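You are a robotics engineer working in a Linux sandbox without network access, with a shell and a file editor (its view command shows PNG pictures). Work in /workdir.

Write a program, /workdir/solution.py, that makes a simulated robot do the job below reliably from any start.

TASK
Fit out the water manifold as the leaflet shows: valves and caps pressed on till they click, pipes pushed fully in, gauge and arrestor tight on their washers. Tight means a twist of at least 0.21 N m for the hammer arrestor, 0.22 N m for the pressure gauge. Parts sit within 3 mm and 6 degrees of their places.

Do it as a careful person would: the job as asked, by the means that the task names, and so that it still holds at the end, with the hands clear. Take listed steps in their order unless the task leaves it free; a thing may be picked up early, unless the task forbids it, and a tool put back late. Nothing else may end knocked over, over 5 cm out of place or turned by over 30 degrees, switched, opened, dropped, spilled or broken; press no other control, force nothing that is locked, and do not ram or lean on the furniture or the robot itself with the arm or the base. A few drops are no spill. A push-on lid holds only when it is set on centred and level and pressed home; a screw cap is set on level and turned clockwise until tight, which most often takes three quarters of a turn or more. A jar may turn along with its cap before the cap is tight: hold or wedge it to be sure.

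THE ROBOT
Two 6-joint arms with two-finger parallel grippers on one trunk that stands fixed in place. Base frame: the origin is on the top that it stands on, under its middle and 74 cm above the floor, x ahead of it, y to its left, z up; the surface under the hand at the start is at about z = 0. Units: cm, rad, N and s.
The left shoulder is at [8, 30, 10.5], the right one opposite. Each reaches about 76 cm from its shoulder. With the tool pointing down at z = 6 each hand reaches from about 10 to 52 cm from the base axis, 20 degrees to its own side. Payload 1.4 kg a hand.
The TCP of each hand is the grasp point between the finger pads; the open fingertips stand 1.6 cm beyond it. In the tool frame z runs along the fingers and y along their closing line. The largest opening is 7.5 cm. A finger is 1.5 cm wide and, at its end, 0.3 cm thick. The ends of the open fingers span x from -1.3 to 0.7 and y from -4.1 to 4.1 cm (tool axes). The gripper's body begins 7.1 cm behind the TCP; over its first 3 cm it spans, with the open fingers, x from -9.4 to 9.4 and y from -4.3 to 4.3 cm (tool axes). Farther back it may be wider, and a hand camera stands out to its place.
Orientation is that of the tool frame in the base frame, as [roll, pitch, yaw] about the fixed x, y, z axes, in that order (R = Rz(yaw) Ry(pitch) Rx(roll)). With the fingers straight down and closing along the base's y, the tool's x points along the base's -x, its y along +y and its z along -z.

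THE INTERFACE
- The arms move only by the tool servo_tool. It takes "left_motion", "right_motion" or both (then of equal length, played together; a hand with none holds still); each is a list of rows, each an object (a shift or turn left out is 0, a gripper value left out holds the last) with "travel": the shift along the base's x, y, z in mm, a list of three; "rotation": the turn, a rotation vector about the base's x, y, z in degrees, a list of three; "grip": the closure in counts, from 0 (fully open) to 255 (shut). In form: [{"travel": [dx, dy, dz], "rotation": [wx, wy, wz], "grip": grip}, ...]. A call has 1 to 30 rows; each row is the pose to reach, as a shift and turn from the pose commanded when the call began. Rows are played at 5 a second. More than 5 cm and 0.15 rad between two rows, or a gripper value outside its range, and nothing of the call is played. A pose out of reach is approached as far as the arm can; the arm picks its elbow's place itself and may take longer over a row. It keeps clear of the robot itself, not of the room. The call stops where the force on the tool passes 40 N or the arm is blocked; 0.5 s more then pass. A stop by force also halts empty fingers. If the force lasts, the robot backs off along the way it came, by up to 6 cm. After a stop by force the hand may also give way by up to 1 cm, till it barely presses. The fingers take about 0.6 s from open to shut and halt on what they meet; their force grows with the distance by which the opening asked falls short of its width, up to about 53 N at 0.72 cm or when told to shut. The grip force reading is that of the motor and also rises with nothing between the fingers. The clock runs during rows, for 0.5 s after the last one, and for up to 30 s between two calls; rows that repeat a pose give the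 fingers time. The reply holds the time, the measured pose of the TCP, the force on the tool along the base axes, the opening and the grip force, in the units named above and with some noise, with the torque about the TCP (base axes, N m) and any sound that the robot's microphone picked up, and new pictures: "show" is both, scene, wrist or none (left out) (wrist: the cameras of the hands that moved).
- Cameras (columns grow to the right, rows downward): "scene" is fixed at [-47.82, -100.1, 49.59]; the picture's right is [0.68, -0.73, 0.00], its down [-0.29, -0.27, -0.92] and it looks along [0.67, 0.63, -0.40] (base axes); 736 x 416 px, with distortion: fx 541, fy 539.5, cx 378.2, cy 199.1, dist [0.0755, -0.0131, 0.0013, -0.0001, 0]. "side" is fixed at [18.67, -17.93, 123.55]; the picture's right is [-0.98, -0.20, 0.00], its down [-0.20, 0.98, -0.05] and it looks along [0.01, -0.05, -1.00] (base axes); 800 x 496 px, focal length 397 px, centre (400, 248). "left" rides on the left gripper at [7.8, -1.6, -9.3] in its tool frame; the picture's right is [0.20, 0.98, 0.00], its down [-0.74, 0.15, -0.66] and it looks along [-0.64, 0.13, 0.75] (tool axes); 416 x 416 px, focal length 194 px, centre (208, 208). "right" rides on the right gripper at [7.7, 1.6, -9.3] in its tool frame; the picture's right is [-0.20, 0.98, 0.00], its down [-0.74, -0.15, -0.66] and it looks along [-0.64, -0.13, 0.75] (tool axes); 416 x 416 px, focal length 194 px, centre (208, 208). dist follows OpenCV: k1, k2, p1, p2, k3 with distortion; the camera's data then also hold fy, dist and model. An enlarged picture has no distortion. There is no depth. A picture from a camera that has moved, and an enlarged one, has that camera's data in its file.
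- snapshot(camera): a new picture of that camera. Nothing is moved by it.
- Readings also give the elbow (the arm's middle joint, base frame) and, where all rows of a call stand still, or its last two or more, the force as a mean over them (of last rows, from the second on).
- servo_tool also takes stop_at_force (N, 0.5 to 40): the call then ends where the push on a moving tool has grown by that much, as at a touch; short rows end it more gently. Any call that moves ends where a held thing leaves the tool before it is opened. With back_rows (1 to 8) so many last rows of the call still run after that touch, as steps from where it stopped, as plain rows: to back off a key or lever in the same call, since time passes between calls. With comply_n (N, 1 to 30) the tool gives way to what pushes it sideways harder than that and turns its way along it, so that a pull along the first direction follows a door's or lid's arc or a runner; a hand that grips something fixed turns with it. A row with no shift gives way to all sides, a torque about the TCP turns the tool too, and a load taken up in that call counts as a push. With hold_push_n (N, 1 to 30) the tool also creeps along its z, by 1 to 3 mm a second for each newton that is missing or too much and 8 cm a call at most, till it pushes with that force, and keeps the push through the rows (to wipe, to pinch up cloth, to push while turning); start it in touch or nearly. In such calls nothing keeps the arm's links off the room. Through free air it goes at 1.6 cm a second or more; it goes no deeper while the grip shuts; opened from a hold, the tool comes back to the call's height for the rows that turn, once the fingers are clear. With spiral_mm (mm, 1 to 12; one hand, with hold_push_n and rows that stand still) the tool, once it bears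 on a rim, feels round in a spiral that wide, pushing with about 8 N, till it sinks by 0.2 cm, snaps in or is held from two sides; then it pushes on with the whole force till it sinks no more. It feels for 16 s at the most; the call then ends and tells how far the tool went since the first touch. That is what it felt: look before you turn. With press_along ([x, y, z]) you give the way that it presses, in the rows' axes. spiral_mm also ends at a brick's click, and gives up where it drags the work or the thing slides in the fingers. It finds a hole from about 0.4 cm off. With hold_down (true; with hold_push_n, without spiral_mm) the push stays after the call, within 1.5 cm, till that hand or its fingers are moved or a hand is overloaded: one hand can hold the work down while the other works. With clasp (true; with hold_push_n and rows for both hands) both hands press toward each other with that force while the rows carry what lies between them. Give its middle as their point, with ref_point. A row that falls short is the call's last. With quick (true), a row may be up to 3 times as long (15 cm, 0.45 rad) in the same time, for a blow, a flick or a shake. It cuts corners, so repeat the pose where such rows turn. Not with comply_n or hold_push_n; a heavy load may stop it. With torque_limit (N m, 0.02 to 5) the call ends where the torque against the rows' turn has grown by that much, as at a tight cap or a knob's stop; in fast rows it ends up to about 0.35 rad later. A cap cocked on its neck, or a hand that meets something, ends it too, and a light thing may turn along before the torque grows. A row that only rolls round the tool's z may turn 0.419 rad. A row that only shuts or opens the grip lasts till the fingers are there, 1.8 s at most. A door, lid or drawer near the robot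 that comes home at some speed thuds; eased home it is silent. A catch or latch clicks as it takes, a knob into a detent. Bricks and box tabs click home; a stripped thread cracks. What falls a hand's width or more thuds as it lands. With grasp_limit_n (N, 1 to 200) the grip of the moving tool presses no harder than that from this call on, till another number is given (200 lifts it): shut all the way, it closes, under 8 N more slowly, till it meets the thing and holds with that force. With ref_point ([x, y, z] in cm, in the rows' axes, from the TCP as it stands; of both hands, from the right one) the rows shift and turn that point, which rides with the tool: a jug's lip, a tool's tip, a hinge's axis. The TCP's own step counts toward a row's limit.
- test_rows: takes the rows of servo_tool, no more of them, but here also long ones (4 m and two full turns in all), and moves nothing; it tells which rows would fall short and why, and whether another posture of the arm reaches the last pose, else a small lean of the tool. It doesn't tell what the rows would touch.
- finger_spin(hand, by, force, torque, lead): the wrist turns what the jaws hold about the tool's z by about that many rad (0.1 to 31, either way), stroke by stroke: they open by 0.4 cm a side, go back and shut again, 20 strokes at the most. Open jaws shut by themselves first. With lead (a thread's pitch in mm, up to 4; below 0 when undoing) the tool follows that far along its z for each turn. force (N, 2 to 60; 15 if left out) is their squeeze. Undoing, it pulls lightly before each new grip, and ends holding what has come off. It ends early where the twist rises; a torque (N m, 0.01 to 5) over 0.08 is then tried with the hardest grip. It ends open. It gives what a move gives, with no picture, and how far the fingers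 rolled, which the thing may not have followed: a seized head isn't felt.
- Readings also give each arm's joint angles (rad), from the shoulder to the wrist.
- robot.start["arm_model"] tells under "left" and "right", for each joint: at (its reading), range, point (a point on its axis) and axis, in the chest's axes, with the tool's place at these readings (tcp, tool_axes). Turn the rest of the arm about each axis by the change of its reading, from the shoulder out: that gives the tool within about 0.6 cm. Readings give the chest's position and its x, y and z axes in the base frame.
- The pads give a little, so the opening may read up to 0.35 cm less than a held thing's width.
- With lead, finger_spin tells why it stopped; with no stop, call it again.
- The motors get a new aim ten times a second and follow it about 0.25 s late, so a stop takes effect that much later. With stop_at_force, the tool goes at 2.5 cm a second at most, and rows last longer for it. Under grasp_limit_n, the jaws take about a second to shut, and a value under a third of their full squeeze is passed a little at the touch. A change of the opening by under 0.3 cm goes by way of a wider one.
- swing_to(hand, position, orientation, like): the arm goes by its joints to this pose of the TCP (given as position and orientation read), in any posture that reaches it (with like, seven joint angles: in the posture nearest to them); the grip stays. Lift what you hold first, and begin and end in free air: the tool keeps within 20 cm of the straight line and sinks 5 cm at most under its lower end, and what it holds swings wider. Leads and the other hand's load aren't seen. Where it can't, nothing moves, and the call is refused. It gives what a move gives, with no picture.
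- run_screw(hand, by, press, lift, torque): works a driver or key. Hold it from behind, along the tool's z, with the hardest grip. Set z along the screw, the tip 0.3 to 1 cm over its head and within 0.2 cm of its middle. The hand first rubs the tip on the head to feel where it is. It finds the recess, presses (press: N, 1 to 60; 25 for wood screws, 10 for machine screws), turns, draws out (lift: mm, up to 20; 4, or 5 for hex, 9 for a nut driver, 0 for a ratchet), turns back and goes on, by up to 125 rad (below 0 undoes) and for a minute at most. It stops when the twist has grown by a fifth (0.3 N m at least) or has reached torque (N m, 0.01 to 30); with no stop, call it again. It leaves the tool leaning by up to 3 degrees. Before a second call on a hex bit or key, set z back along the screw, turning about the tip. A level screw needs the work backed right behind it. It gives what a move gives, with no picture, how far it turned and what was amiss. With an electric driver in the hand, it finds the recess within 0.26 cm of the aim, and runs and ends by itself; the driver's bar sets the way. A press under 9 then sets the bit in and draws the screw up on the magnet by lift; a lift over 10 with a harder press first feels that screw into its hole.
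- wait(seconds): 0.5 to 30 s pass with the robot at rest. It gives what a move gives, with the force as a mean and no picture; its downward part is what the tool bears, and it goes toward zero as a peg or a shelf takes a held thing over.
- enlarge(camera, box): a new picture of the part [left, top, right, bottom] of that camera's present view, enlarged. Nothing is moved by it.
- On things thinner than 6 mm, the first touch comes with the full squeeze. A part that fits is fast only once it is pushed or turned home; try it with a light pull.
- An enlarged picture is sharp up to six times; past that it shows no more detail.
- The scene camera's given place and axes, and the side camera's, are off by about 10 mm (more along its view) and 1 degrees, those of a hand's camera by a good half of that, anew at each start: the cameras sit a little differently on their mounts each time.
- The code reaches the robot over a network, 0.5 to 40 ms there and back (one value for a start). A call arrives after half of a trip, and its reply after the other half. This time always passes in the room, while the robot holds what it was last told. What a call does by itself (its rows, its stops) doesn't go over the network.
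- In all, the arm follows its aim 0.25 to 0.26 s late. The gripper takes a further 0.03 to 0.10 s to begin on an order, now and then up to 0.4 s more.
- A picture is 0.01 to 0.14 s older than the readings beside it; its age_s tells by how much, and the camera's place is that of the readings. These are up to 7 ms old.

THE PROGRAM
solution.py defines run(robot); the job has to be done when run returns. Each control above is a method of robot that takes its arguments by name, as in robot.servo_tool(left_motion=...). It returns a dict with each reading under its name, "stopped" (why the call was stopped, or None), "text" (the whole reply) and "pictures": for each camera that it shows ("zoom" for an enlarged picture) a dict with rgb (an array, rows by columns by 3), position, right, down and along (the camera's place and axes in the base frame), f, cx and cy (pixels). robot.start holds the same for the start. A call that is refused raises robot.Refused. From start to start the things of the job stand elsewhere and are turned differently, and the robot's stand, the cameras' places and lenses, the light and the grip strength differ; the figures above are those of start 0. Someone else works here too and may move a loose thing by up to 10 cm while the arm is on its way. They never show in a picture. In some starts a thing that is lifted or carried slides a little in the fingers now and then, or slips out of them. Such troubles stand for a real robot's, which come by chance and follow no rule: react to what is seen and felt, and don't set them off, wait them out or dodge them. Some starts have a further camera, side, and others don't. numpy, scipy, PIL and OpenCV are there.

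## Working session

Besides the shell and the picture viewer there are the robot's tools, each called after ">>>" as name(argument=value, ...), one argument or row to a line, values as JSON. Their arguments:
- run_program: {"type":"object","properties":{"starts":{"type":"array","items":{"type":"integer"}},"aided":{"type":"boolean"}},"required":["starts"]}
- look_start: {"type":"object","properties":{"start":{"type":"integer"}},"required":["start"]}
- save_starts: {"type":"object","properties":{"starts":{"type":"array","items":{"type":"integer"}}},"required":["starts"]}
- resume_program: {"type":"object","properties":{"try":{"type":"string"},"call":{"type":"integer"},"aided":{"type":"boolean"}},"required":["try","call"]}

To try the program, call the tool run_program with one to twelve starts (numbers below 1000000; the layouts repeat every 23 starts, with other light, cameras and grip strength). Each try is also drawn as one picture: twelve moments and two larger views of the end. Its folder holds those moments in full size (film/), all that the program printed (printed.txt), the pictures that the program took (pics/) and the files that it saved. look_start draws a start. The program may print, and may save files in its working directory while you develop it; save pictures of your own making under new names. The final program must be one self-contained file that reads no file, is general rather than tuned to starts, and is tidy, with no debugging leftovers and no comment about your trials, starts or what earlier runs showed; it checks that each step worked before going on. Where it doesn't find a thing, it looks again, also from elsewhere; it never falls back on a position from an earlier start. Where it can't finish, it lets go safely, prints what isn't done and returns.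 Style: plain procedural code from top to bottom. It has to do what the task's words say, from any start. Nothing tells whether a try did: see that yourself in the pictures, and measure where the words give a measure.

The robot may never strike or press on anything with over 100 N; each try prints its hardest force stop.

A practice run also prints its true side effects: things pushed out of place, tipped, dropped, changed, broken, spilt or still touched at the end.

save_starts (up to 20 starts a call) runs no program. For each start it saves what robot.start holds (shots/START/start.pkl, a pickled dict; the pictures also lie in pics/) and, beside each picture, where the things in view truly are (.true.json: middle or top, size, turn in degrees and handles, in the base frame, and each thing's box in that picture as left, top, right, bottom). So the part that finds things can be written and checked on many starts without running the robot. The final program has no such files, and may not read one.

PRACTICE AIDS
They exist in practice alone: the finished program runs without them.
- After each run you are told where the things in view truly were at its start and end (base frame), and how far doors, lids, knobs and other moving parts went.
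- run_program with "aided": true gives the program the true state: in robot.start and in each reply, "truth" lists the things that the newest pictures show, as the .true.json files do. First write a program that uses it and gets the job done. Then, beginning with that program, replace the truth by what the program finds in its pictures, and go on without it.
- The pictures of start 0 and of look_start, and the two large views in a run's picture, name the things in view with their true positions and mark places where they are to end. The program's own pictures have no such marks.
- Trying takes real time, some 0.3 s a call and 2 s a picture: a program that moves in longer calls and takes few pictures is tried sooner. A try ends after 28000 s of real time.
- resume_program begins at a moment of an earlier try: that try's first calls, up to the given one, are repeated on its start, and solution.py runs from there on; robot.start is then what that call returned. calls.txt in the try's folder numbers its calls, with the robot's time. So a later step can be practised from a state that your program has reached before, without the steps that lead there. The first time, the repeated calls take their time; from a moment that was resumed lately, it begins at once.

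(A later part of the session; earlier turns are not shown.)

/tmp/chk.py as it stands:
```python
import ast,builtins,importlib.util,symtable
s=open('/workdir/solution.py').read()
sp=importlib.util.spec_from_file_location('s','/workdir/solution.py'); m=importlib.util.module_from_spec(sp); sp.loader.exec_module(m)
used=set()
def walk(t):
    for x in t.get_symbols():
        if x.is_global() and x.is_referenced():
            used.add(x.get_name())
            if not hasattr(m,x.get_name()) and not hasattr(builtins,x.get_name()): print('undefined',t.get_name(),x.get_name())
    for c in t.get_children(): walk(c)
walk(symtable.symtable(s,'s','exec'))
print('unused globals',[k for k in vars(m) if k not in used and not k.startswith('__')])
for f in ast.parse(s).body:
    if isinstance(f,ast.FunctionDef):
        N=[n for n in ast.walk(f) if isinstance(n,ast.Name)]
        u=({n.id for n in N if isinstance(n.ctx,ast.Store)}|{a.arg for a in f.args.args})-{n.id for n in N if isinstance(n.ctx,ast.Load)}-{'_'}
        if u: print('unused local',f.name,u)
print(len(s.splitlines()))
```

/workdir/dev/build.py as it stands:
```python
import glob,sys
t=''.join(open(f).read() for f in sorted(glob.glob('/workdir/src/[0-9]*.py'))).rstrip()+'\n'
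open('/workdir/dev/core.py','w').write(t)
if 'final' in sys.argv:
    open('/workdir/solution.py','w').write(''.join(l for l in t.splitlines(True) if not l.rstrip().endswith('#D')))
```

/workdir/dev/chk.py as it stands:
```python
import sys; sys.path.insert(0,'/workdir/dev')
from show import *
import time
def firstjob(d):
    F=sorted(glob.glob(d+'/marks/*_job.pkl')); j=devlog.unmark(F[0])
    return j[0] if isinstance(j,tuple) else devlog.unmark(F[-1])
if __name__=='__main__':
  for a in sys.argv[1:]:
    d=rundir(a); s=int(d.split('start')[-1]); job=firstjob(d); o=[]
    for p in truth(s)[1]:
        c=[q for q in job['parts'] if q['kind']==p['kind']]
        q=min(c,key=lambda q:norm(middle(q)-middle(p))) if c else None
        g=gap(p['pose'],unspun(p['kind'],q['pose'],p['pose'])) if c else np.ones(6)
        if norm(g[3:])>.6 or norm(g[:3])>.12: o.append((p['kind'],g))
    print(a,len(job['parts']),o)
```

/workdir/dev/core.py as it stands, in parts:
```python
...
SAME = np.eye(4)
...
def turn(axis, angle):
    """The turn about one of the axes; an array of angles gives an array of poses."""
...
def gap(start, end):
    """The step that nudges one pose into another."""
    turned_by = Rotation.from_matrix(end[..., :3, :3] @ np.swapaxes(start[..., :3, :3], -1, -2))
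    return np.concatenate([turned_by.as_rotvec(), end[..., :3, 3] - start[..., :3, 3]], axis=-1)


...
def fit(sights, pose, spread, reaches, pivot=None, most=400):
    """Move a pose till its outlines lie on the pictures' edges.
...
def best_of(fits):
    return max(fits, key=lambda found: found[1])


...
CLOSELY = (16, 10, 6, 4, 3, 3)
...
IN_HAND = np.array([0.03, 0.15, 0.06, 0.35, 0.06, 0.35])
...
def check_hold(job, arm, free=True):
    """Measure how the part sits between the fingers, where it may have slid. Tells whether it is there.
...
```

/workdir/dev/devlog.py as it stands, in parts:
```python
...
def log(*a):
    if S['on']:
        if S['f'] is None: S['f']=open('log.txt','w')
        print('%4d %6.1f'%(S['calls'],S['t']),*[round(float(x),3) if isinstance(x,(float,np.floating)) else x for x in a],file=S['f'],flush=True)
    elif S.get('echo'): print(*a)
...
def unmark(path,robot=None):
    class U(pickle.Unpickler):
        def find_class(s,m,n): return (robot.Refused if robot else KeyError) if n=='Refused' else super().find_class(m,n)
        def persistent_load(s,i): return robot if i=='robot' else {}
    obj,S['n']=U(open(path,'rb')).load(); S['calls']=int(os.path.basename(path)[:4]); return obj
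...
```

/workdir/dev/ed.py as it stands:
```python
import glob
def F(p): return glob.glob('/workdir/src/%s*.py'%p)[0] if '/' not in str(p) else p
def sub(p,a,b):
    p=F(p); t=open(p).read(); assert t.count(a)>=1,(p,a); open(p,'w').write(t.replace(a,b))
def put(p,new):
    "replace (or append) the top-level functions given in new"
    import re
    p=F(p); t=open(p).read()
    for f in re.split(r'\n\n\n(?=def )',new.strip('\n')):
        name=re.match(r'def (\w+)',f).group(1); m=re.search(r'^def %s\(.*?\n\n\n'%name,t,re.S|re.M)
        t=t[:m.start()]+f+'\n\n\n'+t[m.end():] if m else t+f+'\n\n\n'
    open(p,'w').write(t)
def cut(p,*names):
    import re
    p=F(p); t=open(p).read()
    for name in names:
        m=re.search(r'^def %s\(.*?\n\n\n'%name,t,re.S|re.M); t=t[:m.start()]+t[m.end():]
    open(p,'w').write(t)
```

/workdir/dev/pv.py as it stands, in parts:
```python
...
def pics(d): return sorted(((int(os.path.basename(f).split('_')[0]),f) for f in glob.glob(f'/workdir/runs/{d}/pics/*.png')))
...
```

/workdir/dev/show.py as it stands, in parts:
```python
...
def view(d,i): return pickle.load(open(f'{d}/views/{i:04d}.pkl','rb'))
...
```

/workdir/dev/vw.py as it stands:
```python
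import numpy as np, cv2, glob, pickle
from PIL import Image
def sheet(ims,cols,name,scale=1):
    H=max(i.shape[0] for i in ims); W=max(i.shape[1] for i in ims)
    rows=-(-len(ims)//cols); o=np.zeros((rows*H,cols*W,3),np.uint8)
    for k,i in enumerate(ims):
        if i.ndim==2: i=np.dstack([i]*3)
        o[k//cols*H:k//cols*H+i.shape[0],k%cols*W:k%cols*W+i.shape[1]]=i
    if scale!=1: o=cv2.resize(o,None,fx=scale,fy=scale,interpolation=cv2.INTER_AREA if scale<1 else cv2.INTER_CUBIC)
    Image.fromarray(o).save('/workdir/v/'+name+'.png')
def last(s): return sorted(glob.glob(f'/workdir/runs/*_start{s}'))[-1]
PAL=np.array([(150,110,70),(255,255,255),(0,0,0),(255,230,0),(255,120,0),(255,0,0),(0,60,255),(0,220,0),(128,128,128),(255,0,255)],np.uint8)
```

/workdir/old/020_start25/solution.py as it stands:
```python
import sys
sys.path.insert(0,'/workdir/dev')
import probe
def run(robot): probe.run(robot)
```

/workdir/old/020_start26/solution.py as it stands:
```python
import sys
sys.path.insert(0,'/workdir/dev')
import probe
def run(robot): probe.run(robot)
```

```bash
cd /workdir; cat src/60_plan.py; ls runs/035_start121/marks | head -20; ls runs/035_start121/pics | head
```

```text
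# ---------------------------------------------------------------- keeping clear of things

def beads(one, other, radius):
    """A row of balls (x, y, z, radius) between two points."""
    count = int(norm(np.subtract(other, one)) / max(radius, 0.5)) + 2
    return np.linspace((*one, radius), (*other, radius), count)


def moved(pose, balls):
    return np.c_[apply(pose, balls[:, :3]), balls[:, 3]]


def finger_balls():
    rows = []
    for z in (1.45, 1.0, 0.5, 0, -0.6, -1.3, -2.1, -3, -4, -5, -6.2):
        radius = np.interp(-z, (-1.45, 1.37, 5.2, 6.2), (0.15, 0.4, 1.25, 1.5))
        back = np.interp(-z, (-1.45, 1.37, 6.2), (-1.0, -3.2, -9.4))
        rows.append(beads((back + radius, radius, z), (0.75 - radius, radius, z), radius))
    return np.vstack(rows)


FINGER_BALLS = finger_balls()
HAND_BALLS = np.vstack([beads((x, -3.2, -8.7), (x, 3.2, -8.7), 2.2) for x in (-7.8, -5.5, -3.2, -0.9)]
                       + [beads((-4.4, 0, -12), (-4.4, 0, -19), 3.8), beads((-2, 0, -14), (8, 0, -12), 1.8)])
LINK_BALLS = {1: beads((0, 0, 15), (0, 0, 26.4), 4.6), 2: beads((-6, 0, 2), (-6, 0, 24.5), 4.8),
              3: np.vstack([beads((0, 0, 0), (-4.5, 0, 4.8), 4.2), beads((0, 0, 7.4), (-4.8, 0, 7.4), 4.1)])}


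def hand_balls(arm, width):
    finger = FINGER_BALLS + (0, width / 2, 0, 0)
    return np.vstack([finger, finger * (1, -1, 1, 1), HAND_BALLS, (8.5, -1.6 * arm["side"], -10.4, 2.3)])


def arm_balls(arm, path, width, load=None):
    """The balls that the arm, its hand and its load fill along a joint path."""
    hand = hand_balls(arm, width)
    if load:
        points = apply(load["held"], SHAPES[load["kind"]]["edges"][:60, :3])
        hand = np.vstack([hand, np.c_[points, np.full(len(points), 0.05)]])
    path = np.atleast_2d(path)
    frames, stand = chain(true_joints(arm, path)), arm["pedestal"]
    return np.vstack([moved(tool, hand) for tool in tool_at(arm, path)]
                     + [moved(stand @ frame, balls) for link, balls in LINK_BALLS.items() for frame in frames[link]])


def clearance(balls, things, enough=2.0):
    """The least distance from the balls to the things, if that is under enough."""
    least = enough
    for thing in things:
        model = SHAPES[thing["kind"]]
        local = moved(inv(thing["pose"]), balls)
        outside = np.maximum(model["low"] - local[:, :3], local[:, :3] - model["high"]).max(1)
        local = local[outside - local[:, 3] < least]
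        for piece in model["pieces"] if len(local) else ():
            beyond = abs(apply(inv(piece["frame"]), local[:, :3])) - piece["half"]
            flat = beyond[:, :2] + piece["corner"]
            both = np.c_[norm(flat.clip(0), axis=1) + flat.max(1).clip(max=0) - piece["corner"], beyond[:, Z]]
            least = min(least, (norm(both.clip(0), axis=1) + both.max(1).clip(max=0) - local[:, 3]).min())
    return least


def headroom(balls):
    return (balls[:, Z] - balls[:, 3]).min()


def body(job, arm):
    """The robot's own pieces that an arm can meet while the other arm is parked."""
    base = np.mean([(each["pedestal"] @ inv(each["foot"]))[:3, 3] for each in job["arms"]], axis=0)
    pieces = [("mast", at(*base - arm["pedestal"][:3, 3]) @ arm["pedestal"])]
    for each in job["arms"]:
        pieces.append(("foot", each["pedestal"]))
        if each is not arm:
            frames = each["pedestal"] @ chain(each["berth"])
            pieces += [("parked upper arm", frames[1]), ("parked forearm", frames[2]), ("parked hand", frames[-1])]
    return [{"kind": kind, "pose": pose} for kind, pose in pieces]


def around(job, arm, *but):
    """All that an arm can meet, except its own load and the things named."""
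    left_out = [id(thing) for thing in (*but, arm["load"])]
    return [thing for thing in job["fixtures"] + job["parts"] if id(thing) not in left_out] + body(job, arm)


def permitted(job, arm, path, opening=7.5):
    """Whether the robot would take these postures with its other arm parked; it is asked where they near its body.

    It answers for the jaws as they stand, so empty jaws are narrowed to the opening given where that may help.
    """
    if min(clearance(arm_balls(arm, path, 7.5), body(job, arm), 4), elbow_room(arm, path) + 2) >= 4:
        return True
    alone = all(other is arm or parked(other) for other in job["arms"])
    question, answers = (round(min(opening, arm["width"])), *np.round(np.ravel(path) / 0.02)), arm["objections"]
    if question not in answers:
        answers[question] = objection(arm, path)
        if "body" in answers[question] and arm["width"] > opening + 0.4 and not arm["load"]:
            set_jaws(arm, opening)
            answers[question] = objection(arm, path)
    if "other arm" in answers[question] and not alone:
        del answers[question]
    return not answers.get(question)


def free_room(job, arm, path, floor=0.0):
    balls = arm_balls(arm, path, arm["width"], arm["load"])
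    return min(clearance(balls, around(job, arm)), headroom(balls) - floor, elbow_room(arm, path) + 1.5)


def find_route(job, arm, goal):
    """A joint path to the goal that passes well over everything, or None."""
    start = arm["joints"]
    ends = [min(free_room(job, arm, end), 2.0) - 0.15 for end in (start, goal)]

    def clear(one, other, room, floor=0.0):
        count = int(abs(other - one) @ (35, 25, 15, 12, 12, 6)) + 3
        return (leeway(other) > -0.05 and free_room(job, arm, np.linspace(one, other, count), floor) >= room
                and permitted(job, arm, np.linspace(one, other, min(count, 20))[1:]))

    def perches(end, room):
        raised = [eased(arm, at(z=rise) @ tool_at(arm, end), 1.4) for rise in (3, 6, 10, 15, 23)]
        folded = [np.r_[end[0], -0.5, 1.6, 1.0, 0.0, end[5]], np.r_[end[0], 0.0, 1.2, 0.8, 0.0, end[5]]]
        return [end] + [perch for perch in raised + folded if leeway(perch) > 0 and clear(end, perch, room)]

    routes = [[one, other] for one, other in itertools.product(perches(start, ends[0]), perches(goal, ends[1]))]
    routes.sort(key=lambda route: row_count([start, *route, goal]).sum())
    far = norm(gap(tool_at(arm, start), tool_at(arm, goal))[3:5]) > 5
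    for room, floor in ((1.85, 8.0 * far), (min(ends), 0.0)):
        for one, other in routes:
            if clear(one, other, room, floor):
                return [one, other, goal]
    return None


def travel(job, arm, goal):
    """Take an arm to a posture, once the other arm is parked. Tells whether it got there."""
    return (all(other is arm or parked(other) or go(job, other, other["berth"]) for other in job["arms"])
            and go(job, arm, goal))


def outstretched(joints):
    """What it costs that the arm is nearly straight or swung far round."""
    return 8 * (1 - joints[:, 2]).clip(0) + 8 * (abs(joints[:, 0]) - 1.8).clip(0)


def viewpoints(job, arm, point, distance, slant=0.2, heading=None):
    """Free postures from which the camera sees a point past the fingers, the handiest first."""
    bearing, lean, roll, far = (grid.ravel() for grid in np.meshgrid(
        np.arange(24) * np.pi / 12, np.arange(0.1, 1.2, 0.17), np.arange(16) * np.pi / 8, (1.0, 1.35)))
    eyes = at(*point) @ turn(Z, bearing) @ turn(Y, np.pi - lean) @ turn(Z, roll)
    eyes[:, :3, 3] -= eyes[:, :3, Z] * distance * far[:, None]
    joints = joints_for(arm, eyes @ turn(X, -0.45) @ inv(arm["camera"]))
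    cost = 4 * abs(lean - slant) + 3 * far + 0.5 * norm(joints - arm["joints"], axis=1) + outstretched(joints)
    if heading is not None:
        cost -= 2 * np.cos(bearing - heading)
    usable = np.flatnonzero(leeway(joints) > 0.04)
    return (joints[k] for k in usable[np.argsort(cost[usable])][:150] if free_room(job, arm, joints[k]) >= 2)


def face(job, arm, point, distance, slant=0.2, heading=None):
    """Bring the camera to bear on a point."""
    choices = itertools.islice(viewpoints(job, arm, point, distance, slant, heading), 5)
    return any(travel(job, arm, joints) for joints in choices)


def elbow_room(arm, path):
    """The least distance of the hand from its own upper arm along a joint path."""
    frames = chain(true_joints(arm, np.atleast_2d(path)))
    balls = np.vstack([moved(pose, hand_balls(arm, 7.5)) for pose in inv(frames[1]) @ frames[-1]])
    return clearance(balls, [{"kind": "upper arm", "pose": SAME}])


def tucked(arm, swing):
    """The drawn-in posture, swung toward the robot's middle; the camera sees the table close by."""
    return np.array([-arm["side"] * swing, -0.3, 1.87, 1.48, 0.0, 0.0])


def craned(arm, swing):
    """The raised posture, from which the camera sees the table farther out."""
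    return np.array([-arm["side"] * swing, 0.05, 1.26, 1.48, 0.0, 0.0])


def parked(arm):
    return abs(arm["joints"] - arm["berth"]).max() < 0.2


def go(job, arm, goal):
    """Take an arm to a posture round all that is in the way. Tells whether it got there."""
    for _ in range(2):
        regain(arm)
        route = find_route(job, arm, goal) if leeway(goal) > -0.02 and permitted(job, arm, [goal]) else None
        log(" travel", arm["name"], goal, route and row_count([arm["joints"], *route]))  #D
        if route is None:
            break
        if follow(arm, route, 0.8 if arm["load"] else 1.0):
            return True
        if arm["load"] and not holding(arm):
            break
    log("ERROR travel")  #D
    regain(arm)
    return False


0033_fit0010m.pkl
0033_fit0011m.pkl
0033_fit0012m.pkl
0033_fit0013m.pkl
0050_fit0016m.pkl
0050_fit0017m.pkl
0050_fit0019m.pkl
0055_fit0022m.pkl
0073_fit0023m.pkl
0084_fit0024m.pkl
0088_fit0025m.pkl
0092_fit0026m.pkl
0097_fit0027m.pkl
0116_fit0028m.pkl
0123_fit0029m.pkl
0126_fit0030m.pkl
0135_fit0031m.pkl
0149_fit0032m.pkl
0157_rec0034.pkl
0158_rec0035.pkl
000_left.json
000_left.png
000_right.json
000_right.png
000_scene.json
000_scene.png
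000_side.json
000_side.png
005_zoom.json
005_zoom.png
```

```bash
cd /workdir; cat dev/hold.py; cat dev/pf.py; cat src/50_look.py | head -90
```

```text
import sys,re; sys.path.insert(0,'/workdir/dev')
from show import *
def seqs(run,kind):
    for d in sorted(glob.glob(f'/workdir/runs/{run}_start*')):
        cur=[]; goal=None
        for l in open(d+'/log.txt'):
            w=l.split()
            if len(w)<4: continue
            if w[2]=='STEP': y=float(w[-1])
            if w[2]=='shut': cur=[]
            if w[2]=='check_hold' and w[3]==kind: cur.append(int(w[4]))
            if w[2]=='IN' and w[4]==kind and cur:
                f=glob.glob(f'{d}/marks/*_fit{cur[-1]+1:04d}m.pkl')
                if f:
                    eye,_,p=devlog.unmark(f[0]); v=view(d,cur[-1]+1)
                    yield d,cur,inv(p)@eye@inv(v['camera']),at(y=y,z=-.02)@FITS['valve'][0]@FITS[kind][0]
                cur=[]
if __name__=='__main__':
  kind=sys.argv[2]; R=[]
  for d,ids,tool,goal in seqs(sys.argv[1],kind):
    H=[devlog.unmark(glob.glob(f'{d}/marks/*_hold{i:04d}.pkl')[0]) for i in ids]; g=H[0][0]['held']
    row=[g]
    for div in (6,3,1):
      for k in (1,-2):
        v=view(d,ids[k]); v['eye']=v['camera']
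        row.append(fit([(v,kind,SAME,hand_in(v)+H[k][1])],g,IN_HAND/div,CLOSELY,np.zeros(3))[0])
    R.append([np.r_[offset(H[0][0],tool@h,goal),np.degrees((inv(goal)@tool@h)[:2,2])] for h in row])
  R=np.array(R); print(len(R))
  for k in range(R.shape[1]): print(k,np.median(R[:,k],0),R[:,k].std(0),abs(R[:,k]).max(0))
  print(R[:,3,0].round(2))
import sys; sys.path.insert(0,'/workdir/dev')
import pv,json,show
from core import *
from vw import sheet
def view(d,n,M=at(30,-30),width=2.7):
    f=dict(pv.pics(d))[n]; j=json.load(open(f[:-3]+'json')); eye=at(*j['position']); eye[:3,:3]=Rotation.from_matrix(np.c_[j['right'],j['down'],j['along']]).as_matrix()
    cam=at(7.7,1.6,-9.3); cam[:3,:3]=Rotation.from_matrix(np.array([[-.2,.98,0],[-.74,-.15,-.66],[-.64,-.13,.75]]).T).as_matrix()
    return dict(rgb=cv2.imread(f)[:,:,::-1].copy(),f=j['f'],centre=np.array([j['cx'],j['cy']])-.5,eye=inv(M)@eye,camera=cam,width=width,id=n)
def fix(v):
    s=[(v,'manifold',SAME,hand_in(v))]; pv_=outline(v,'manifold',SAME,hand_in(v),400)[0].mean(0); e=v['eye'][:3,3]
    r=best_of(fit(s,nudge(SAME,np.r_[a,b,c,0,0,0],e),np.repeat([.05,1.5],3),(20,16,12,8,8,5,3),pv_,300) for a in(-.05,0,.05) for b in (-.05,0,.05) for c in (-.05,0,.05))
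    r=fit(s,r[0],np.repeat([.05,1.5],3),(8,5,3,3),pv_,700); v['eye']=inv(r[0])@v['eye']; return r[1]
if __name__=='__main__':
    ims=[]
    for d,n in (('036_start234',1137),('036_start234',1141),('036_start234',1146),('036_start245',690)):
        w=view(d,n); print(n,fix(w)); v=view(d,n-1); v['eye']=w['eye']; t=tool_in(v)[:3,3]
        R=[]
        for yaw in (-8,-4,0,4):
            r=best_of(fit([(v,'valve',SAME,hand_in(v))],at(x,3.9,t[2]-z)@turn(Z,np.radians(yaw-90)),np.array([.03,.1,.06,.4,.4,.4]),CLOSELY,t) for z in (3.2,3.7,4.2) for x in (-.3,.3))
            R.append(r); print('  ',yaw,round(r[1],3),np.degrees(gap(FITS['valve'][0],r[0])[:3]),r[0][:3,3])
        ims.append(show.over(v,[(v['eye'],'valve',best_of(R)[0])]))
    sheet(ims,2,'a',.8)
# ---------------------------------------------------------------- looking through a hand's camera

MANIFOLD = {"kind": "manifold", "pose": SAME}


def photograph(arm, point=None, span=0.0):
    """A view from the hand's camera; given a point, enlarged to show that span around it."""
    tool, lens = tool_now(arm), arm["lens"]
    eye = tool @ arm["camera"]
    if point is None:
        picture = arm["robot"].snapshot(camera=arm["name"])["pictures"][arm["name"]]
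    else:
        local = apply(inv(eye), point)
        half = int(np.clip(span / 2 * lens["f"] / max(local[Z], 1), 36, lens["size"] / 2))
        left, top = np.clip(pixels(lens, local) - half, 0, lens["size"] - 2 * half).astype(int).tolist()
        box = [left, top, left + 2 * half, top + 2 * half]
        picture = arm["robot"].enlarge(camera=arm["name"], box=box)["pictures"]["zoom"]
    view = {"rgb": np.asarray(picture["rgb"]), "f": picture["f"], "eye": eye, "camera": arm["camera"],
            "centre": np.array([picture["cx"], picture["cy"]]) - 0.5,
            "joints": arm["joints"], "way": arm["way"], "width": arm["width"], "table": arm["table"]}
    keep(view, arm, picture)  #D
    return view


def tool_in(view):
    return view["eye"] @ inv(view["camera"])


def hand_in(view):
    """The pieces of the hand that hide things from its own camera."""
    tool, half = tool_in(view), view["width"] / 2
    return [{"kind": "finger+", "pose": tool @ at(y=half)}, {"kind": "finger-", "pose": tool @ at(y=-half)},
            {"kind": "palm", "pose": tool}]


def find_fingers(arm):
    """Measure where the camera sits on the hand from the outlines of the fingers."""
    sights = []
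    for width in (1.5, 4.0, 7.0):
        set_jaws(arm, width)
        view = dict(photograph(arm, tool_now(arm)[:3, 3], 16), eye=arm["camera"])
        one, other, _ = hand_in(view)
        sights += [(view, one["kind"], one["pose"], [other]), (view, other["kind"], other["pose"], [one])]
    fits = [fit(sights, at(x, y), [0.015] * 3 + [0.5] * 3, (16, 10, 6, 4), most=100)
            for x, y in itertools.product((-0.6, 0, 0.6), repeat=2)]
    rough = best_of(fits)[0]
    hand, score, _ = fit(sights, at(*rough[:3, 3]), [0.015] * 3 + [0.5] * 3, (8, 5, 3, 3))
    log("fingers", score, gap(SAME, hand))  #D
    arm["camera"] = inv(hand) @ arm["camera"]
    return score > 0.4


def take_fix(arm, view, parts, free=True):
    """Correct the view's place by the manifold that it shows and, if the arm is free, its calibration too."""
    screens = hand_in(view) + parts
    points = outline(view, "manifold", SAME, screens, 400)[0]
    if len(points) < 120:
        return False
    pivot, sights = points.mean(0), [(view, "manifold", SAME, screens)]
    for part in parts:
        if part["fitted"] and part["kind"] == "valve" and norm(middle(part) - view["eye"][:3, 3]) < 22:
            sights.append((view, "valve", part["pose"], [MANIFOLD] + [each for each in screens if each is not part]))
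    pose, score, information = fit(sights, SAME, np.repeat([0.008, 0.25], 3), (12, 8, 5, 3, 3), pivot, 700)
    log("  fix", view["id"], len(points), round(score, 2), gap(at(*pivot), pose @ at(*pivot)) * ([57.3] * 3 + [1] * 3))  #D
    mark("fit%04dm" % view["id"], (view["eye"], "manifold", pose))  #D
    if score < 0.28:
        return False
    view["eye"] = inv(pose) @ view["eye"]
    if free:
        scatter = inv(information + 1e-3 * np.eye(6)) + np.diag(np.repeat([0.002, 0.05], 3) ** 2)
        arm["fixes"].append((view["joints"], view["way"], tool_in(view), pivot, np.linalg.cholesky(inv(scatter)).T))
        calibrate(arm)
    return True
```

```bash
cd /workdir; cat > /tmp/rg.py <<'E'
import sys,re,time; sys.path.insert(0,'/workdir/dev')
from show import *
import core
t0=time.time(); D=[]
for d in sorted(glob.glob('/workdir/runs/035_start*'))[int(sys.argv[1])::2]:
    n=0
    for l in open(d+'/log.txt'):
        w=l.split()
        if len(w)<4: continue
        if w[2]=='shut': n=0
        if w[2]=='check_hold' and w[3]=='valve' and time.time()-t0<200:
            i=int(w[4]); n+=1
            part,others=devlog.unmark(glob.glob(f'{d}/marks/*_hold{i:04d}.pkl')[0])
            old=devlog.unmark(glob.glob(f'{d}/marks/*_fit{i:04d}.pkl')[0])[2]
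            v=view(d,i); tool=inv(others[0]['pose'])
            core.photograph=lambda *a: dict(v)
            core.tool_now=lambda a: tool
            core.standing_in=lambda *a: [dict(o,pose=tool@o['pose']) for o in others[1:]]
            arm=dict(load=part,width=v['width'],camera=v['camera'])
            ok=core.check_hold(None,arm,n<=2)
            g=gap(old,part['held'])*([57.3]*3+[1]*3); D.append(g)
            if not ok or norm(g[:3])>1 or norm(g[3:])>.08: print(d[-8:],i,n,ok,v['width'],g,flush=True)
print(len(D),abs(np.array(D)).max(0),time.time()-t0)
E
(OMP_NUM_THREADS=1 timeout 280 python /tmp/rg.py 0 > /tmp/rg0.txt 2>&1 &  OMP_NUM_THREADS=1 timeout 280 python /tmp/rg.py 1 > /tmp/rg1.txt 2>&1; wait); cat /tmp/rg0.txt /tmp/rg1.txt
```

```text
125 [0. 0. 0. 0. 0. 0.] 32.15170359611511
start121 219 2 True 2.68 [-2.24  3.76 -0.53  0.07  0.01  0.01]
start127 192 1 True 2.7 [ 3.44  4.04  4.77  0.04 -0.01  0.11]
start134 232 2 True 2.69 [5.48 1.48 5.21 0.03 0.01 0.02]
125 [5.48 4.04 5.21 0.07 0.01 0.11] 30.940286874771118
```

```bash
cd /workdir; for p in "121 219" "127 192" "134 232"; do set -- $p; echo "== $1"; W=160 dev/lg 035_start$1 | grep -E "check_hold|IN PLACE|shut|SIGHT|DOWN|MOVE" | grep -B3 -A8 "check_hold valve $2 "; done; grep -n "def over" -A14 dev/show.py
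```

```text
== 121
 764 785.4 MOVE valve right 2.8 12.042 False [-2.36 -56.46 3.39] [-0. 0. 1.] [-1.27 0.83 1.14 0.29 0.14 0.07]
 775 802.5 shut 2.68
 777 804.9 check_hold valve 218 0.428 0.509 [0.01 0.65 0.58 0.05 0.02 -0.03] [3.25 0.03 3.28] 2.68
 780 815.1 check_hold valve 219 0.399 0.495 [0.07 -0.23 -0.04 -0.01 -0.01 0.03] [3.24 0.01 3.3] 2.68
 782 819.5 DOWN [16. 33. 0.] [-0.01 0.01 0. -0.26 -0.05 -0.1]
 786 825.3 MOVE valve right 2.8 2.258 True [16.48 32.12 3.39] [-0. 0. 1.] [0.78 0.73 1.16 1.26 -0. -1.61]
 797 834.4 MOVE valve right 2.8 2.26 True [14.8 33.91 3.4] [-0. -0.01 1.] [0.58 0.76 1.11 1.27 -0.02 1.3]
 809 853.9 shut 2.72
 811 856.8 check_hold valve 233 0.514 0.529 [-0.53 -0.34 0.58 0.02 0.02 -0.02] [0.03 0.04 3.68] 2.72
 814 863.7 check_hold valve 234 0.515 0.547 [0.13 0.02 0.05 0. -0.01 -0.01] [0.03 0.03 3.67] 2.72
 815 863.7 SIGHT valve [0.15 -0.06 4.54] [-0.49 0.34 -0.14] drift [0. -0.03 0.01] [3.6 -1. -0.3]
 818 868.0 check_hold valve 236 0.544 0.564 [-0.02 0.05 0.05 0. 0. 0.] [0.04 0.03 3.68] 2.72
== 127
 765 805.0 IN PLACE valve 187 0.517 0.517 0.465 [0.15 0.04 0.01 0.03 -0.01 -0.11]
 767 805.0 MOVE valve right 2.8 10.558 False [20.08 -39.31 3.39] [-0. 0. 1.] [-0.71 0.81 1.15 0.51 0.05 0.01]
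 780 827.0 shut 2.7
 782 829.5 check_hold valve 192 0.434 0.493 [0.1 0.4 -0.22 -0.06 -0.04 -0.13] [2.37 -0.03 2.83] 2.7
 785 836.4 check_hold valve 193 0.423 0.461 [0.05 0.41 -0.1 0.01 0. 0.01] [2.38 -0.03 2.85] 2.7
 787 839.9 DOWN [-15. -30. 0.] [0. 0.01 0. -0.05 0.15 0.11]
 791 844.6 MOVE valve right 2.8 2.527 True [-13.77 -29.75 3.44] [-0. 0. 1.] [-1.39 0.15 1.96 1.04 0.01 1.68]
 799 857.5 shut 2.7
 801 859.2 check_hold valve 198 0.595 0.614 [-0.46 -0.31 0.15 0.02 0.02 -0.09] [-0.11 0.05 4.67] 2.7
 805 867.8 check_hold valve 199 0.487 0.501 [0.08 -0.37 -0.15 -0.06 -0.01 0.05] [-0.17 0.04 4.72] 2.7
 806 867.8 SIGHT valve [0.1 -0.03 4.36] [-0.25 -0. 0.04] drift [0.05 0.04 -0.06] [0.3 -0.9 -0.9]
 809 872.2 check_hold valve 201 0.495 0.511 [-0.01 0.09 0.05 0.01 -0. -0.] [-0.16 0.04 4.71] 2.7
== 134
 809 1163.6 MOVE valve right 2.8 13.137 False [-14.6 -42.6 3.39] [-0. 0. 1.] [-0.48 0.94 0.97 0.39 0.11 0.15]
 820 1181.4 shut 2.7
 822 1185.1 check_hold valve 231 0.482 0.546 [0.16 1.08 0.27 0.06 -0.01 -0.07] [3.19 0.01 3.28] 2.7
 827 1195.2 check_hold valve 232 0.429 0.524 [0.01 0.18 -0.24 -0.01 -0.01 0.02] [3.18 -0.01 3.29] 2.69
 829 1198.7 DOWN [16. 27. 0.] [-0. 0.01 -0. -0.18 -0.16 -0.12]
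 837 1203.4 MOVE valve left 2.8 8.888 False [16.93 26.32 3.39] [-0. 0. 1.] [-0.51 0.42 1.66 1.04 0.05 -1.05]
 852 1219.6 MOVE valve right 2.8 6.648 True [14.56 27.18 3.39] [-0.01 0.01 1.] [0.93 0.71 1.16 0.97 0.15 0.5]
 865 1242.0 shut 2.7
 867 1244.9 check_hold valve 242 0.566 0.573 [-0. 0.25 -0.35 0.03 -0.02 -0.06] [1.58 -0.03 4.72] 2.69
 871 1250.8 check_hold valve 243 0.532 0.53 [0. -0.07 -0.04 -0.01 0. 0.01] [1.57 -0.03 4.73] 2.69
 872 1250.8 SIGHT valve [-0.17 -0.17 4.3] [0.62 0.46 0.09] drift [0. -0.03 -0.03] [-0.8 0.4 0.1]
 875 1256.0 check_hold valve 245 0.51 0.519 [0.01 -0.01 0.04 0. -0. -0.] [1.57 -0.03 4.73] 2.69
8:def over(v,fits,k=2):
9-    im=cv2.resize(v['rgb'],None,fx=k,fy=k,interpolation=cv2.INTER_CUBIC)
10-    for eye,kind,pose in fits:
11-        w=dict(v,eye=eye)
12-        for u in (outline(w,kind,pose,hand_in(w),500)[1]+.5)*k-.5: cv2.circle(im,tuple(int(round(x)) for x in u),1,(0,255,0),-1)
13-    cv2.putText(im,str(v['id']),(5,15*k),0,.5*k,(255,255,0),k)
14-    return im
15-def truth(s):
16-    from ex import true_parts
17-    w=sorted([p['pose'][:2,3] for p in true_parts(s%23,SAME) if p['kind']=='washer'],key=lambda p:-p[1])
18-    yaw=np.pi/4 if s%23 in (9,16,19) else 0
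19-    c=(w[0]+w[1])/2-apply(turn(Z,yaw),(-9,-36.5,0))[:2]
20-    if not yaw: c=np.round(c/5)*5
21-    M=at(*c)@turn(Z,yaw)
22-    return M,true_parts(s%23,M)
```

```bash
cd /workdir; timeout 200 python dev/pf.py; grep -n "def best_of" -A4 src/*.py; python - <<'E'
import sys; sys.path.insert(0,'/workdir/dev')
import pv
print([n for n,f in pv.pics('036_start234') if 1090<n<1170])
E
sed -n 1120,1150p runs/036_start234/calls.txt | cut -c1-120
```

```text
1137 0.39882970591357747
   -8 0.486 [-0.1  -0.66 -6.4 ] [-0.05  3.58 10.02]
   -4 0.486 [-0.14 -0.65 -6.35] [-0.05  3.58 10.02]
   0 0.487 [-0.15 -0.67 -6.31] [-0.05  3.58 10.02]
   4 0.364 [-0.25  1.69 -3.6 ] [0.07 3.56 9.91]
1141 0.3051367923177873
   -8 0.509 [ 1.27 -0.37 -4.29] [-0.04  3.86  7.01]
   -4 0.506 [ 1.19 -0.36 -4.19] [-0.04  3.86  7.01]
   0 0.501 [ 1.13 -0.35 -4.13] [-0.03  3.86  7.01]
   4 0.374 [ 0.68  2.23 -1.41] [0.1  3.84 6.87]
1146 0.31426407270327633
   -8 0.492 [ 0.07 -0.56 -5.05] [0.07 3.92 5.41]
   -4 0.489 [ 0.03 -0.57 -4.98] [0.07 3.92 5.41]
   0 0.486 [-0.05 -0.57 -4.88] [0.07 3.92 5.41]
   4 0.372 [-0.56  1.82 -2.01] [0.25 3.88 5.25]
690 0.3800226403898825
   -8 0.42 [ 0.15 -0.72 -1.38] [0.02 3.9  7.03]
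   -4 0.519 [ 0.07 -0.76  0.04] [-0.02  3.91  7.06]
   0 0.516 [ 0.08 -0.72  0.07] [-0.01  3.91  7.05]
   4 0.515 [ 0.08 -0.7   0.1 ] [-0.01  3.91  7.05]
src/30_vision.py:117:def best_of(fits):
src/30_vision.py-118-    return max(fits, key=lambda found: found[1])
src/30_vision.py-119-
src/30_vision.py-120-
[1091, 1095, 1099, 1100, 1103, 1104, 1107, 1108, 1112, 1117, 1118, 1121, 1124, 1136, 1137, 1140, 1141, 1145, 1146, 1150, 1160, 1161, 1165, 1168]
1120 996.0 s enlarge
1121 998.0 s servo_tool
1122 999.6 s servo_tool
1123 1000.9 s servo_tool
1124 1002.3 s servo_tool
1125 1004.2 s servo_tool
1126 1004.3 s enlarge
1127 1005.3 s test_rows
1128 1005.5 s test_rows
1129 1011.5 s servo_tool
1130 1012.8 s servo_tool
1131 1012.8 s snapshot
1132 1013.0 s enlarge
1133 1013.1 s enlarge
1134 1013.3 s enlarge
1135 1013.4 s enlarge
1136 1014.9 s servo_tool
1137 1017.2 s servo_tool
1138 1017.3 s enlarge
1139 1018.8 s servo_tool
1140 1020.5 s servo_tool
1141 1020.5 s enlarge
1142 1020.8 s test_rows
1143 1027.9 s servo_tool
1144 1029.6 s servo_tool
1145 1029.7 s enlarge
1146 1029.8 s enlarge
1147 1031.8 s servo_tool
1148 1034.2 s servo_tool
1149 1034.2 s enlarge
1150 1034.3 s enlarge
```

```bash
cd /workdir; python - <<'E'
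import sys; sys.path.insert(0,'dev')
from ed import sub
sub(78, '''        fits += [fit(sights, part["held"] @ turn(Z, spin), IN_HAND.clip(0.1), CLOSELY, pivot, 250)
                 for spin in np.linspace(-0.8, 0.8, 15) if abs(spin) < 0.4 or arm["width"] < 1]
''', '''        rolled = best_of(fit(sights, part["held"] @ turn(Z, spin), IN_HAND.clip(0.1), CLOSELY, pivot, 250)
                         for spin in np.linspace(-0.8, 0.8, 15) if abs(spin) < 0.4 or arm["width"] < 1)
        if rolled[1] > 1.08 * best_of(fits)[1]:
            fits.append(rolled)
''')
E
python dev/build.py
cat > /tmp/rg2.py <<'E'
import sys,re,time; sys.path.insert(0,'/workdir/dev')
from show import *
import core
t0=time.time(); D=[]; rng=np.random.default_rng(int(sys.argv[1]))
for d in sorted(glob.glob('/workdir/runs/035_start*'))[int(sys.argv[1])::2]:
    n=0
    for l in open(d+'/log.txt'):
        w=l.split()
        if len(w)<4: continue
        if w[2]=='shut': n=0
        if w[2]=='MOVE': final=w[7]=='True'
        if w[2]=='check_hold' and w[3]=='valve' and time.time()-t0<200:
            i=int(w[4]); n+=1
            if n!=2 or not final: continue
            for spin in (3,-4,6.5,-8):
                part,others=devlog.unmark(glob.glob(f'{d}/marks/*_hold{i:04d}.pkl')[0])
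                old=devlog.unmark(glob.glob(f'{d}/marks/*_fit{i:04d}.pkl')[0])[2]
                v=view(d,i); tool=inv(others[0]['pose'])
                core.photograph=lambda *a: dict(v)
                core.tool_now=lambda a: tool
                core.standing_in=lambda *a: [dict(o,pose=tool@o['pose']) for o in others[1:]]
                part['held']=part['held']@turn(Z,np.radians(spin)); part['gripped']=part['gripped']@turn(Z,np.radians(spin))
                arm=dict(load=part,width=v['width'],camera=v['camera'])
                ok=core.check_hold(None,arm,True)
                g=gap(SAME,inv(old)@part['held'])*([57.3]*3+[1]*3); D.append(g[2])
print(np.array(D).reshape(-1,4).T.round(1),time.time()-t0)
E
(OMP_NUM_THREADS=1 timeout 280 python /tmp/rg2.py 0 > /tmp/rg0.txt 2>&1 &  OMP_NUM_THREADS=1 timeout 280 python /tmp/rg.py 1 > /tmp/rg1.txt 2>&1; wait); cat /tmp/rg0.txt /tmp/rg1.txt
```

```text
[[ 0.3  0.3  0.3  0.2  0.2  0.3  0.2 -0.2  0.3  0.3  0.2  0.4  0.4  0.3  0.3  0.4  0.2  0.2  0.2  0.7  0.3  0.2  0.2  0.5]
 [-0.4 -0.7 -0.4 -0.4 -0.3 -0.3 -0.1 -0.5 -0.4 -0.1 -0.3 -0.6 -0.5 -0.1 -0.4 -0.4 -0.7 -0.2 -0.6 -0.5  0.  -0.  -0.3 -0.7]
 [ 0.1  0.   0.   0.1 -0.  -0.1  0.  -0.2  0.1 -0.  -0.   0.1 -0.1  0.  -0.1 -0.1  0.2  0.2  0.2  0.5  0.2  0.1  0.   0. ]
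 [-0.1 -0.1 -0.2 -0.1 -0.1 -0.2 -0.1 -0.4 -0.  -0.2 -0.2 -0.  -0.3 -0.1 -0.4 -0.3 -0.6  0.1 -0.6  0.5 -0.  -0.  -0.1 -0.1]] 23.938632488250732
start127 192 1 True 2.7 [ 3.44  4.04  4.77  0.04 -0.01  0.11]
125 [3.44 4.04 4.77 0.04 0.01 0.11] 28.84333848953247
```

```bash
cd /workdir; sed -i 's/rolled\[1\] > 1.08 \*/rolled[1] > 1.15 */' src/78_handle.py; python dev/build.py final
(OMP_NUM_THREADS=1 timeout 280 python /tmp/rg2.py 1 > /tmp/rg0.txt 2>&1 &  OMP_NUM_THREADS=1 timeout 280 python /tmp/rg.py 1 > /tmp/rg1.txt 2>&1; wait); cat /tmp/rg0.txt /tmp/rg1.txt;  python /tmp/chk.py | grep -v "undefined top"; awk 'length>120' solution.py; diff solution.py old/solution_1652.py
```

```text
[[ 0.3  0.3  0.3  0.3  0.4  0.3  0.4  0.3  0.3  0.3  0.3  0.3  0.3  0.3  0.4  0.3  0.3  0.3  0.3  0.4  0.3  0.3  0.3  0.4]
 [-0.1 -0.4 -0.1 -0.7 -0.1 -0.2 -0.5 -0.4 -0.1 -0.4 -0.2 -0.2 -0.2 -0.2 -0.5 -0.4 -0.3 -0.5 -0.1 -0.6 -0.5 -0.2 -0.1 -0.2]
 [-0.   0.   0.   0.   0.1 -0.1 -0.1  0.   0.1 -0.1 -0.1 -0.  -0.1  0.  -0.2 -0.1  0.   0.   0.   0.  -0.1  0.  -0.  -0. ]
 [-0.2 -0.2 -0.2 -0.3 -0.1 -0.2 -0.4 -0.1 -0.2 -0.3 -0.3 -0.3 -0.2 -0.2 -0.3 -0.2 -0.4 -0.3 -0.1 -0.2 -0.4 -0.3 -0.6 -0.4]] 25.203582763671875
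125 [0. 0. 0. 0. 0. 0.] 29.729461193084717
unused globals ['run']
2032
1503,1508c1503,1505
<     if part["kind"] == "valve":
<         # A valve may roll between the fingers, the farther where they hold it by its thin stem.
<         rolled = best_of(fit(sights, part["held"] @ turn(Z, spin), IN_HAND.clip(0.1), CLOSELY, pivot, 250)
<                          for spin in np.linspace(-0.8, 0.8, 15) if abs(spin) < 0.4 or arm["width"] < 1)
<         if rolled[1] > 1.15 * best_of(fits)[1]:
<             fits.append(rolled)
---
>     if arm["width"] < 1:
>         fits += [fit(sights, part["held"] @ turn(Z, spin), IN_HAND.clip(0.1), CLOSELY, pivot, 250)
>                  for spin in np.linspace(-0.8, 0.8, 7)]
1710,1715c1707,1710
<     # A pipe jams where the soft wrist leans ahead of it, so the hand gets behind it and takes it home in one stroke.
<     stroke = [out + 1.0, -0.2] if force > 4 and out > -0.05 else [-0.2]
<     for depth in stroke if part["kind"] == "pipe" else [max(out - 0.6, -0.2)]:
<         ahead = aim @ at(z=depth)
<         if out > -0.9 and holding(arm):
<             press(arm, ahead @ inv(part["held"]), apply(ahead, tip_of(part)), -force * aim[:3, Z])
---
>     # A pipe may catch in its fitting where it halts, so it goes home in one stroke.
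>     ahead = aim @ at(z=-0.2 if part["kind"] == "pipe" else max(out - 0.6, -0.2))
>     if out > -0.9 and holding(arm):
>         press(arm, ahead @ inv(part["held"]), apply(ahead, tip_of(part)), -force * aim[:3, Z])
1839c1834
<         if done and out < (0.22 if part["kind"] == "pipe" else 0.3):
---
>         if done and out < (0.45 if part["kind"] == "pipe" else 0.3):
1843c1838
<     return done and part["kind"] == "pipe" and out < 0.45
---
>     return False
```

```bash
cd /workdir; cp solution.py old/solution_1810.py; python -c "import solution; print('ok')"; df -h . | tail -1
```

```text
ok
/dev/vda        252G   19G   63G  24% /
```

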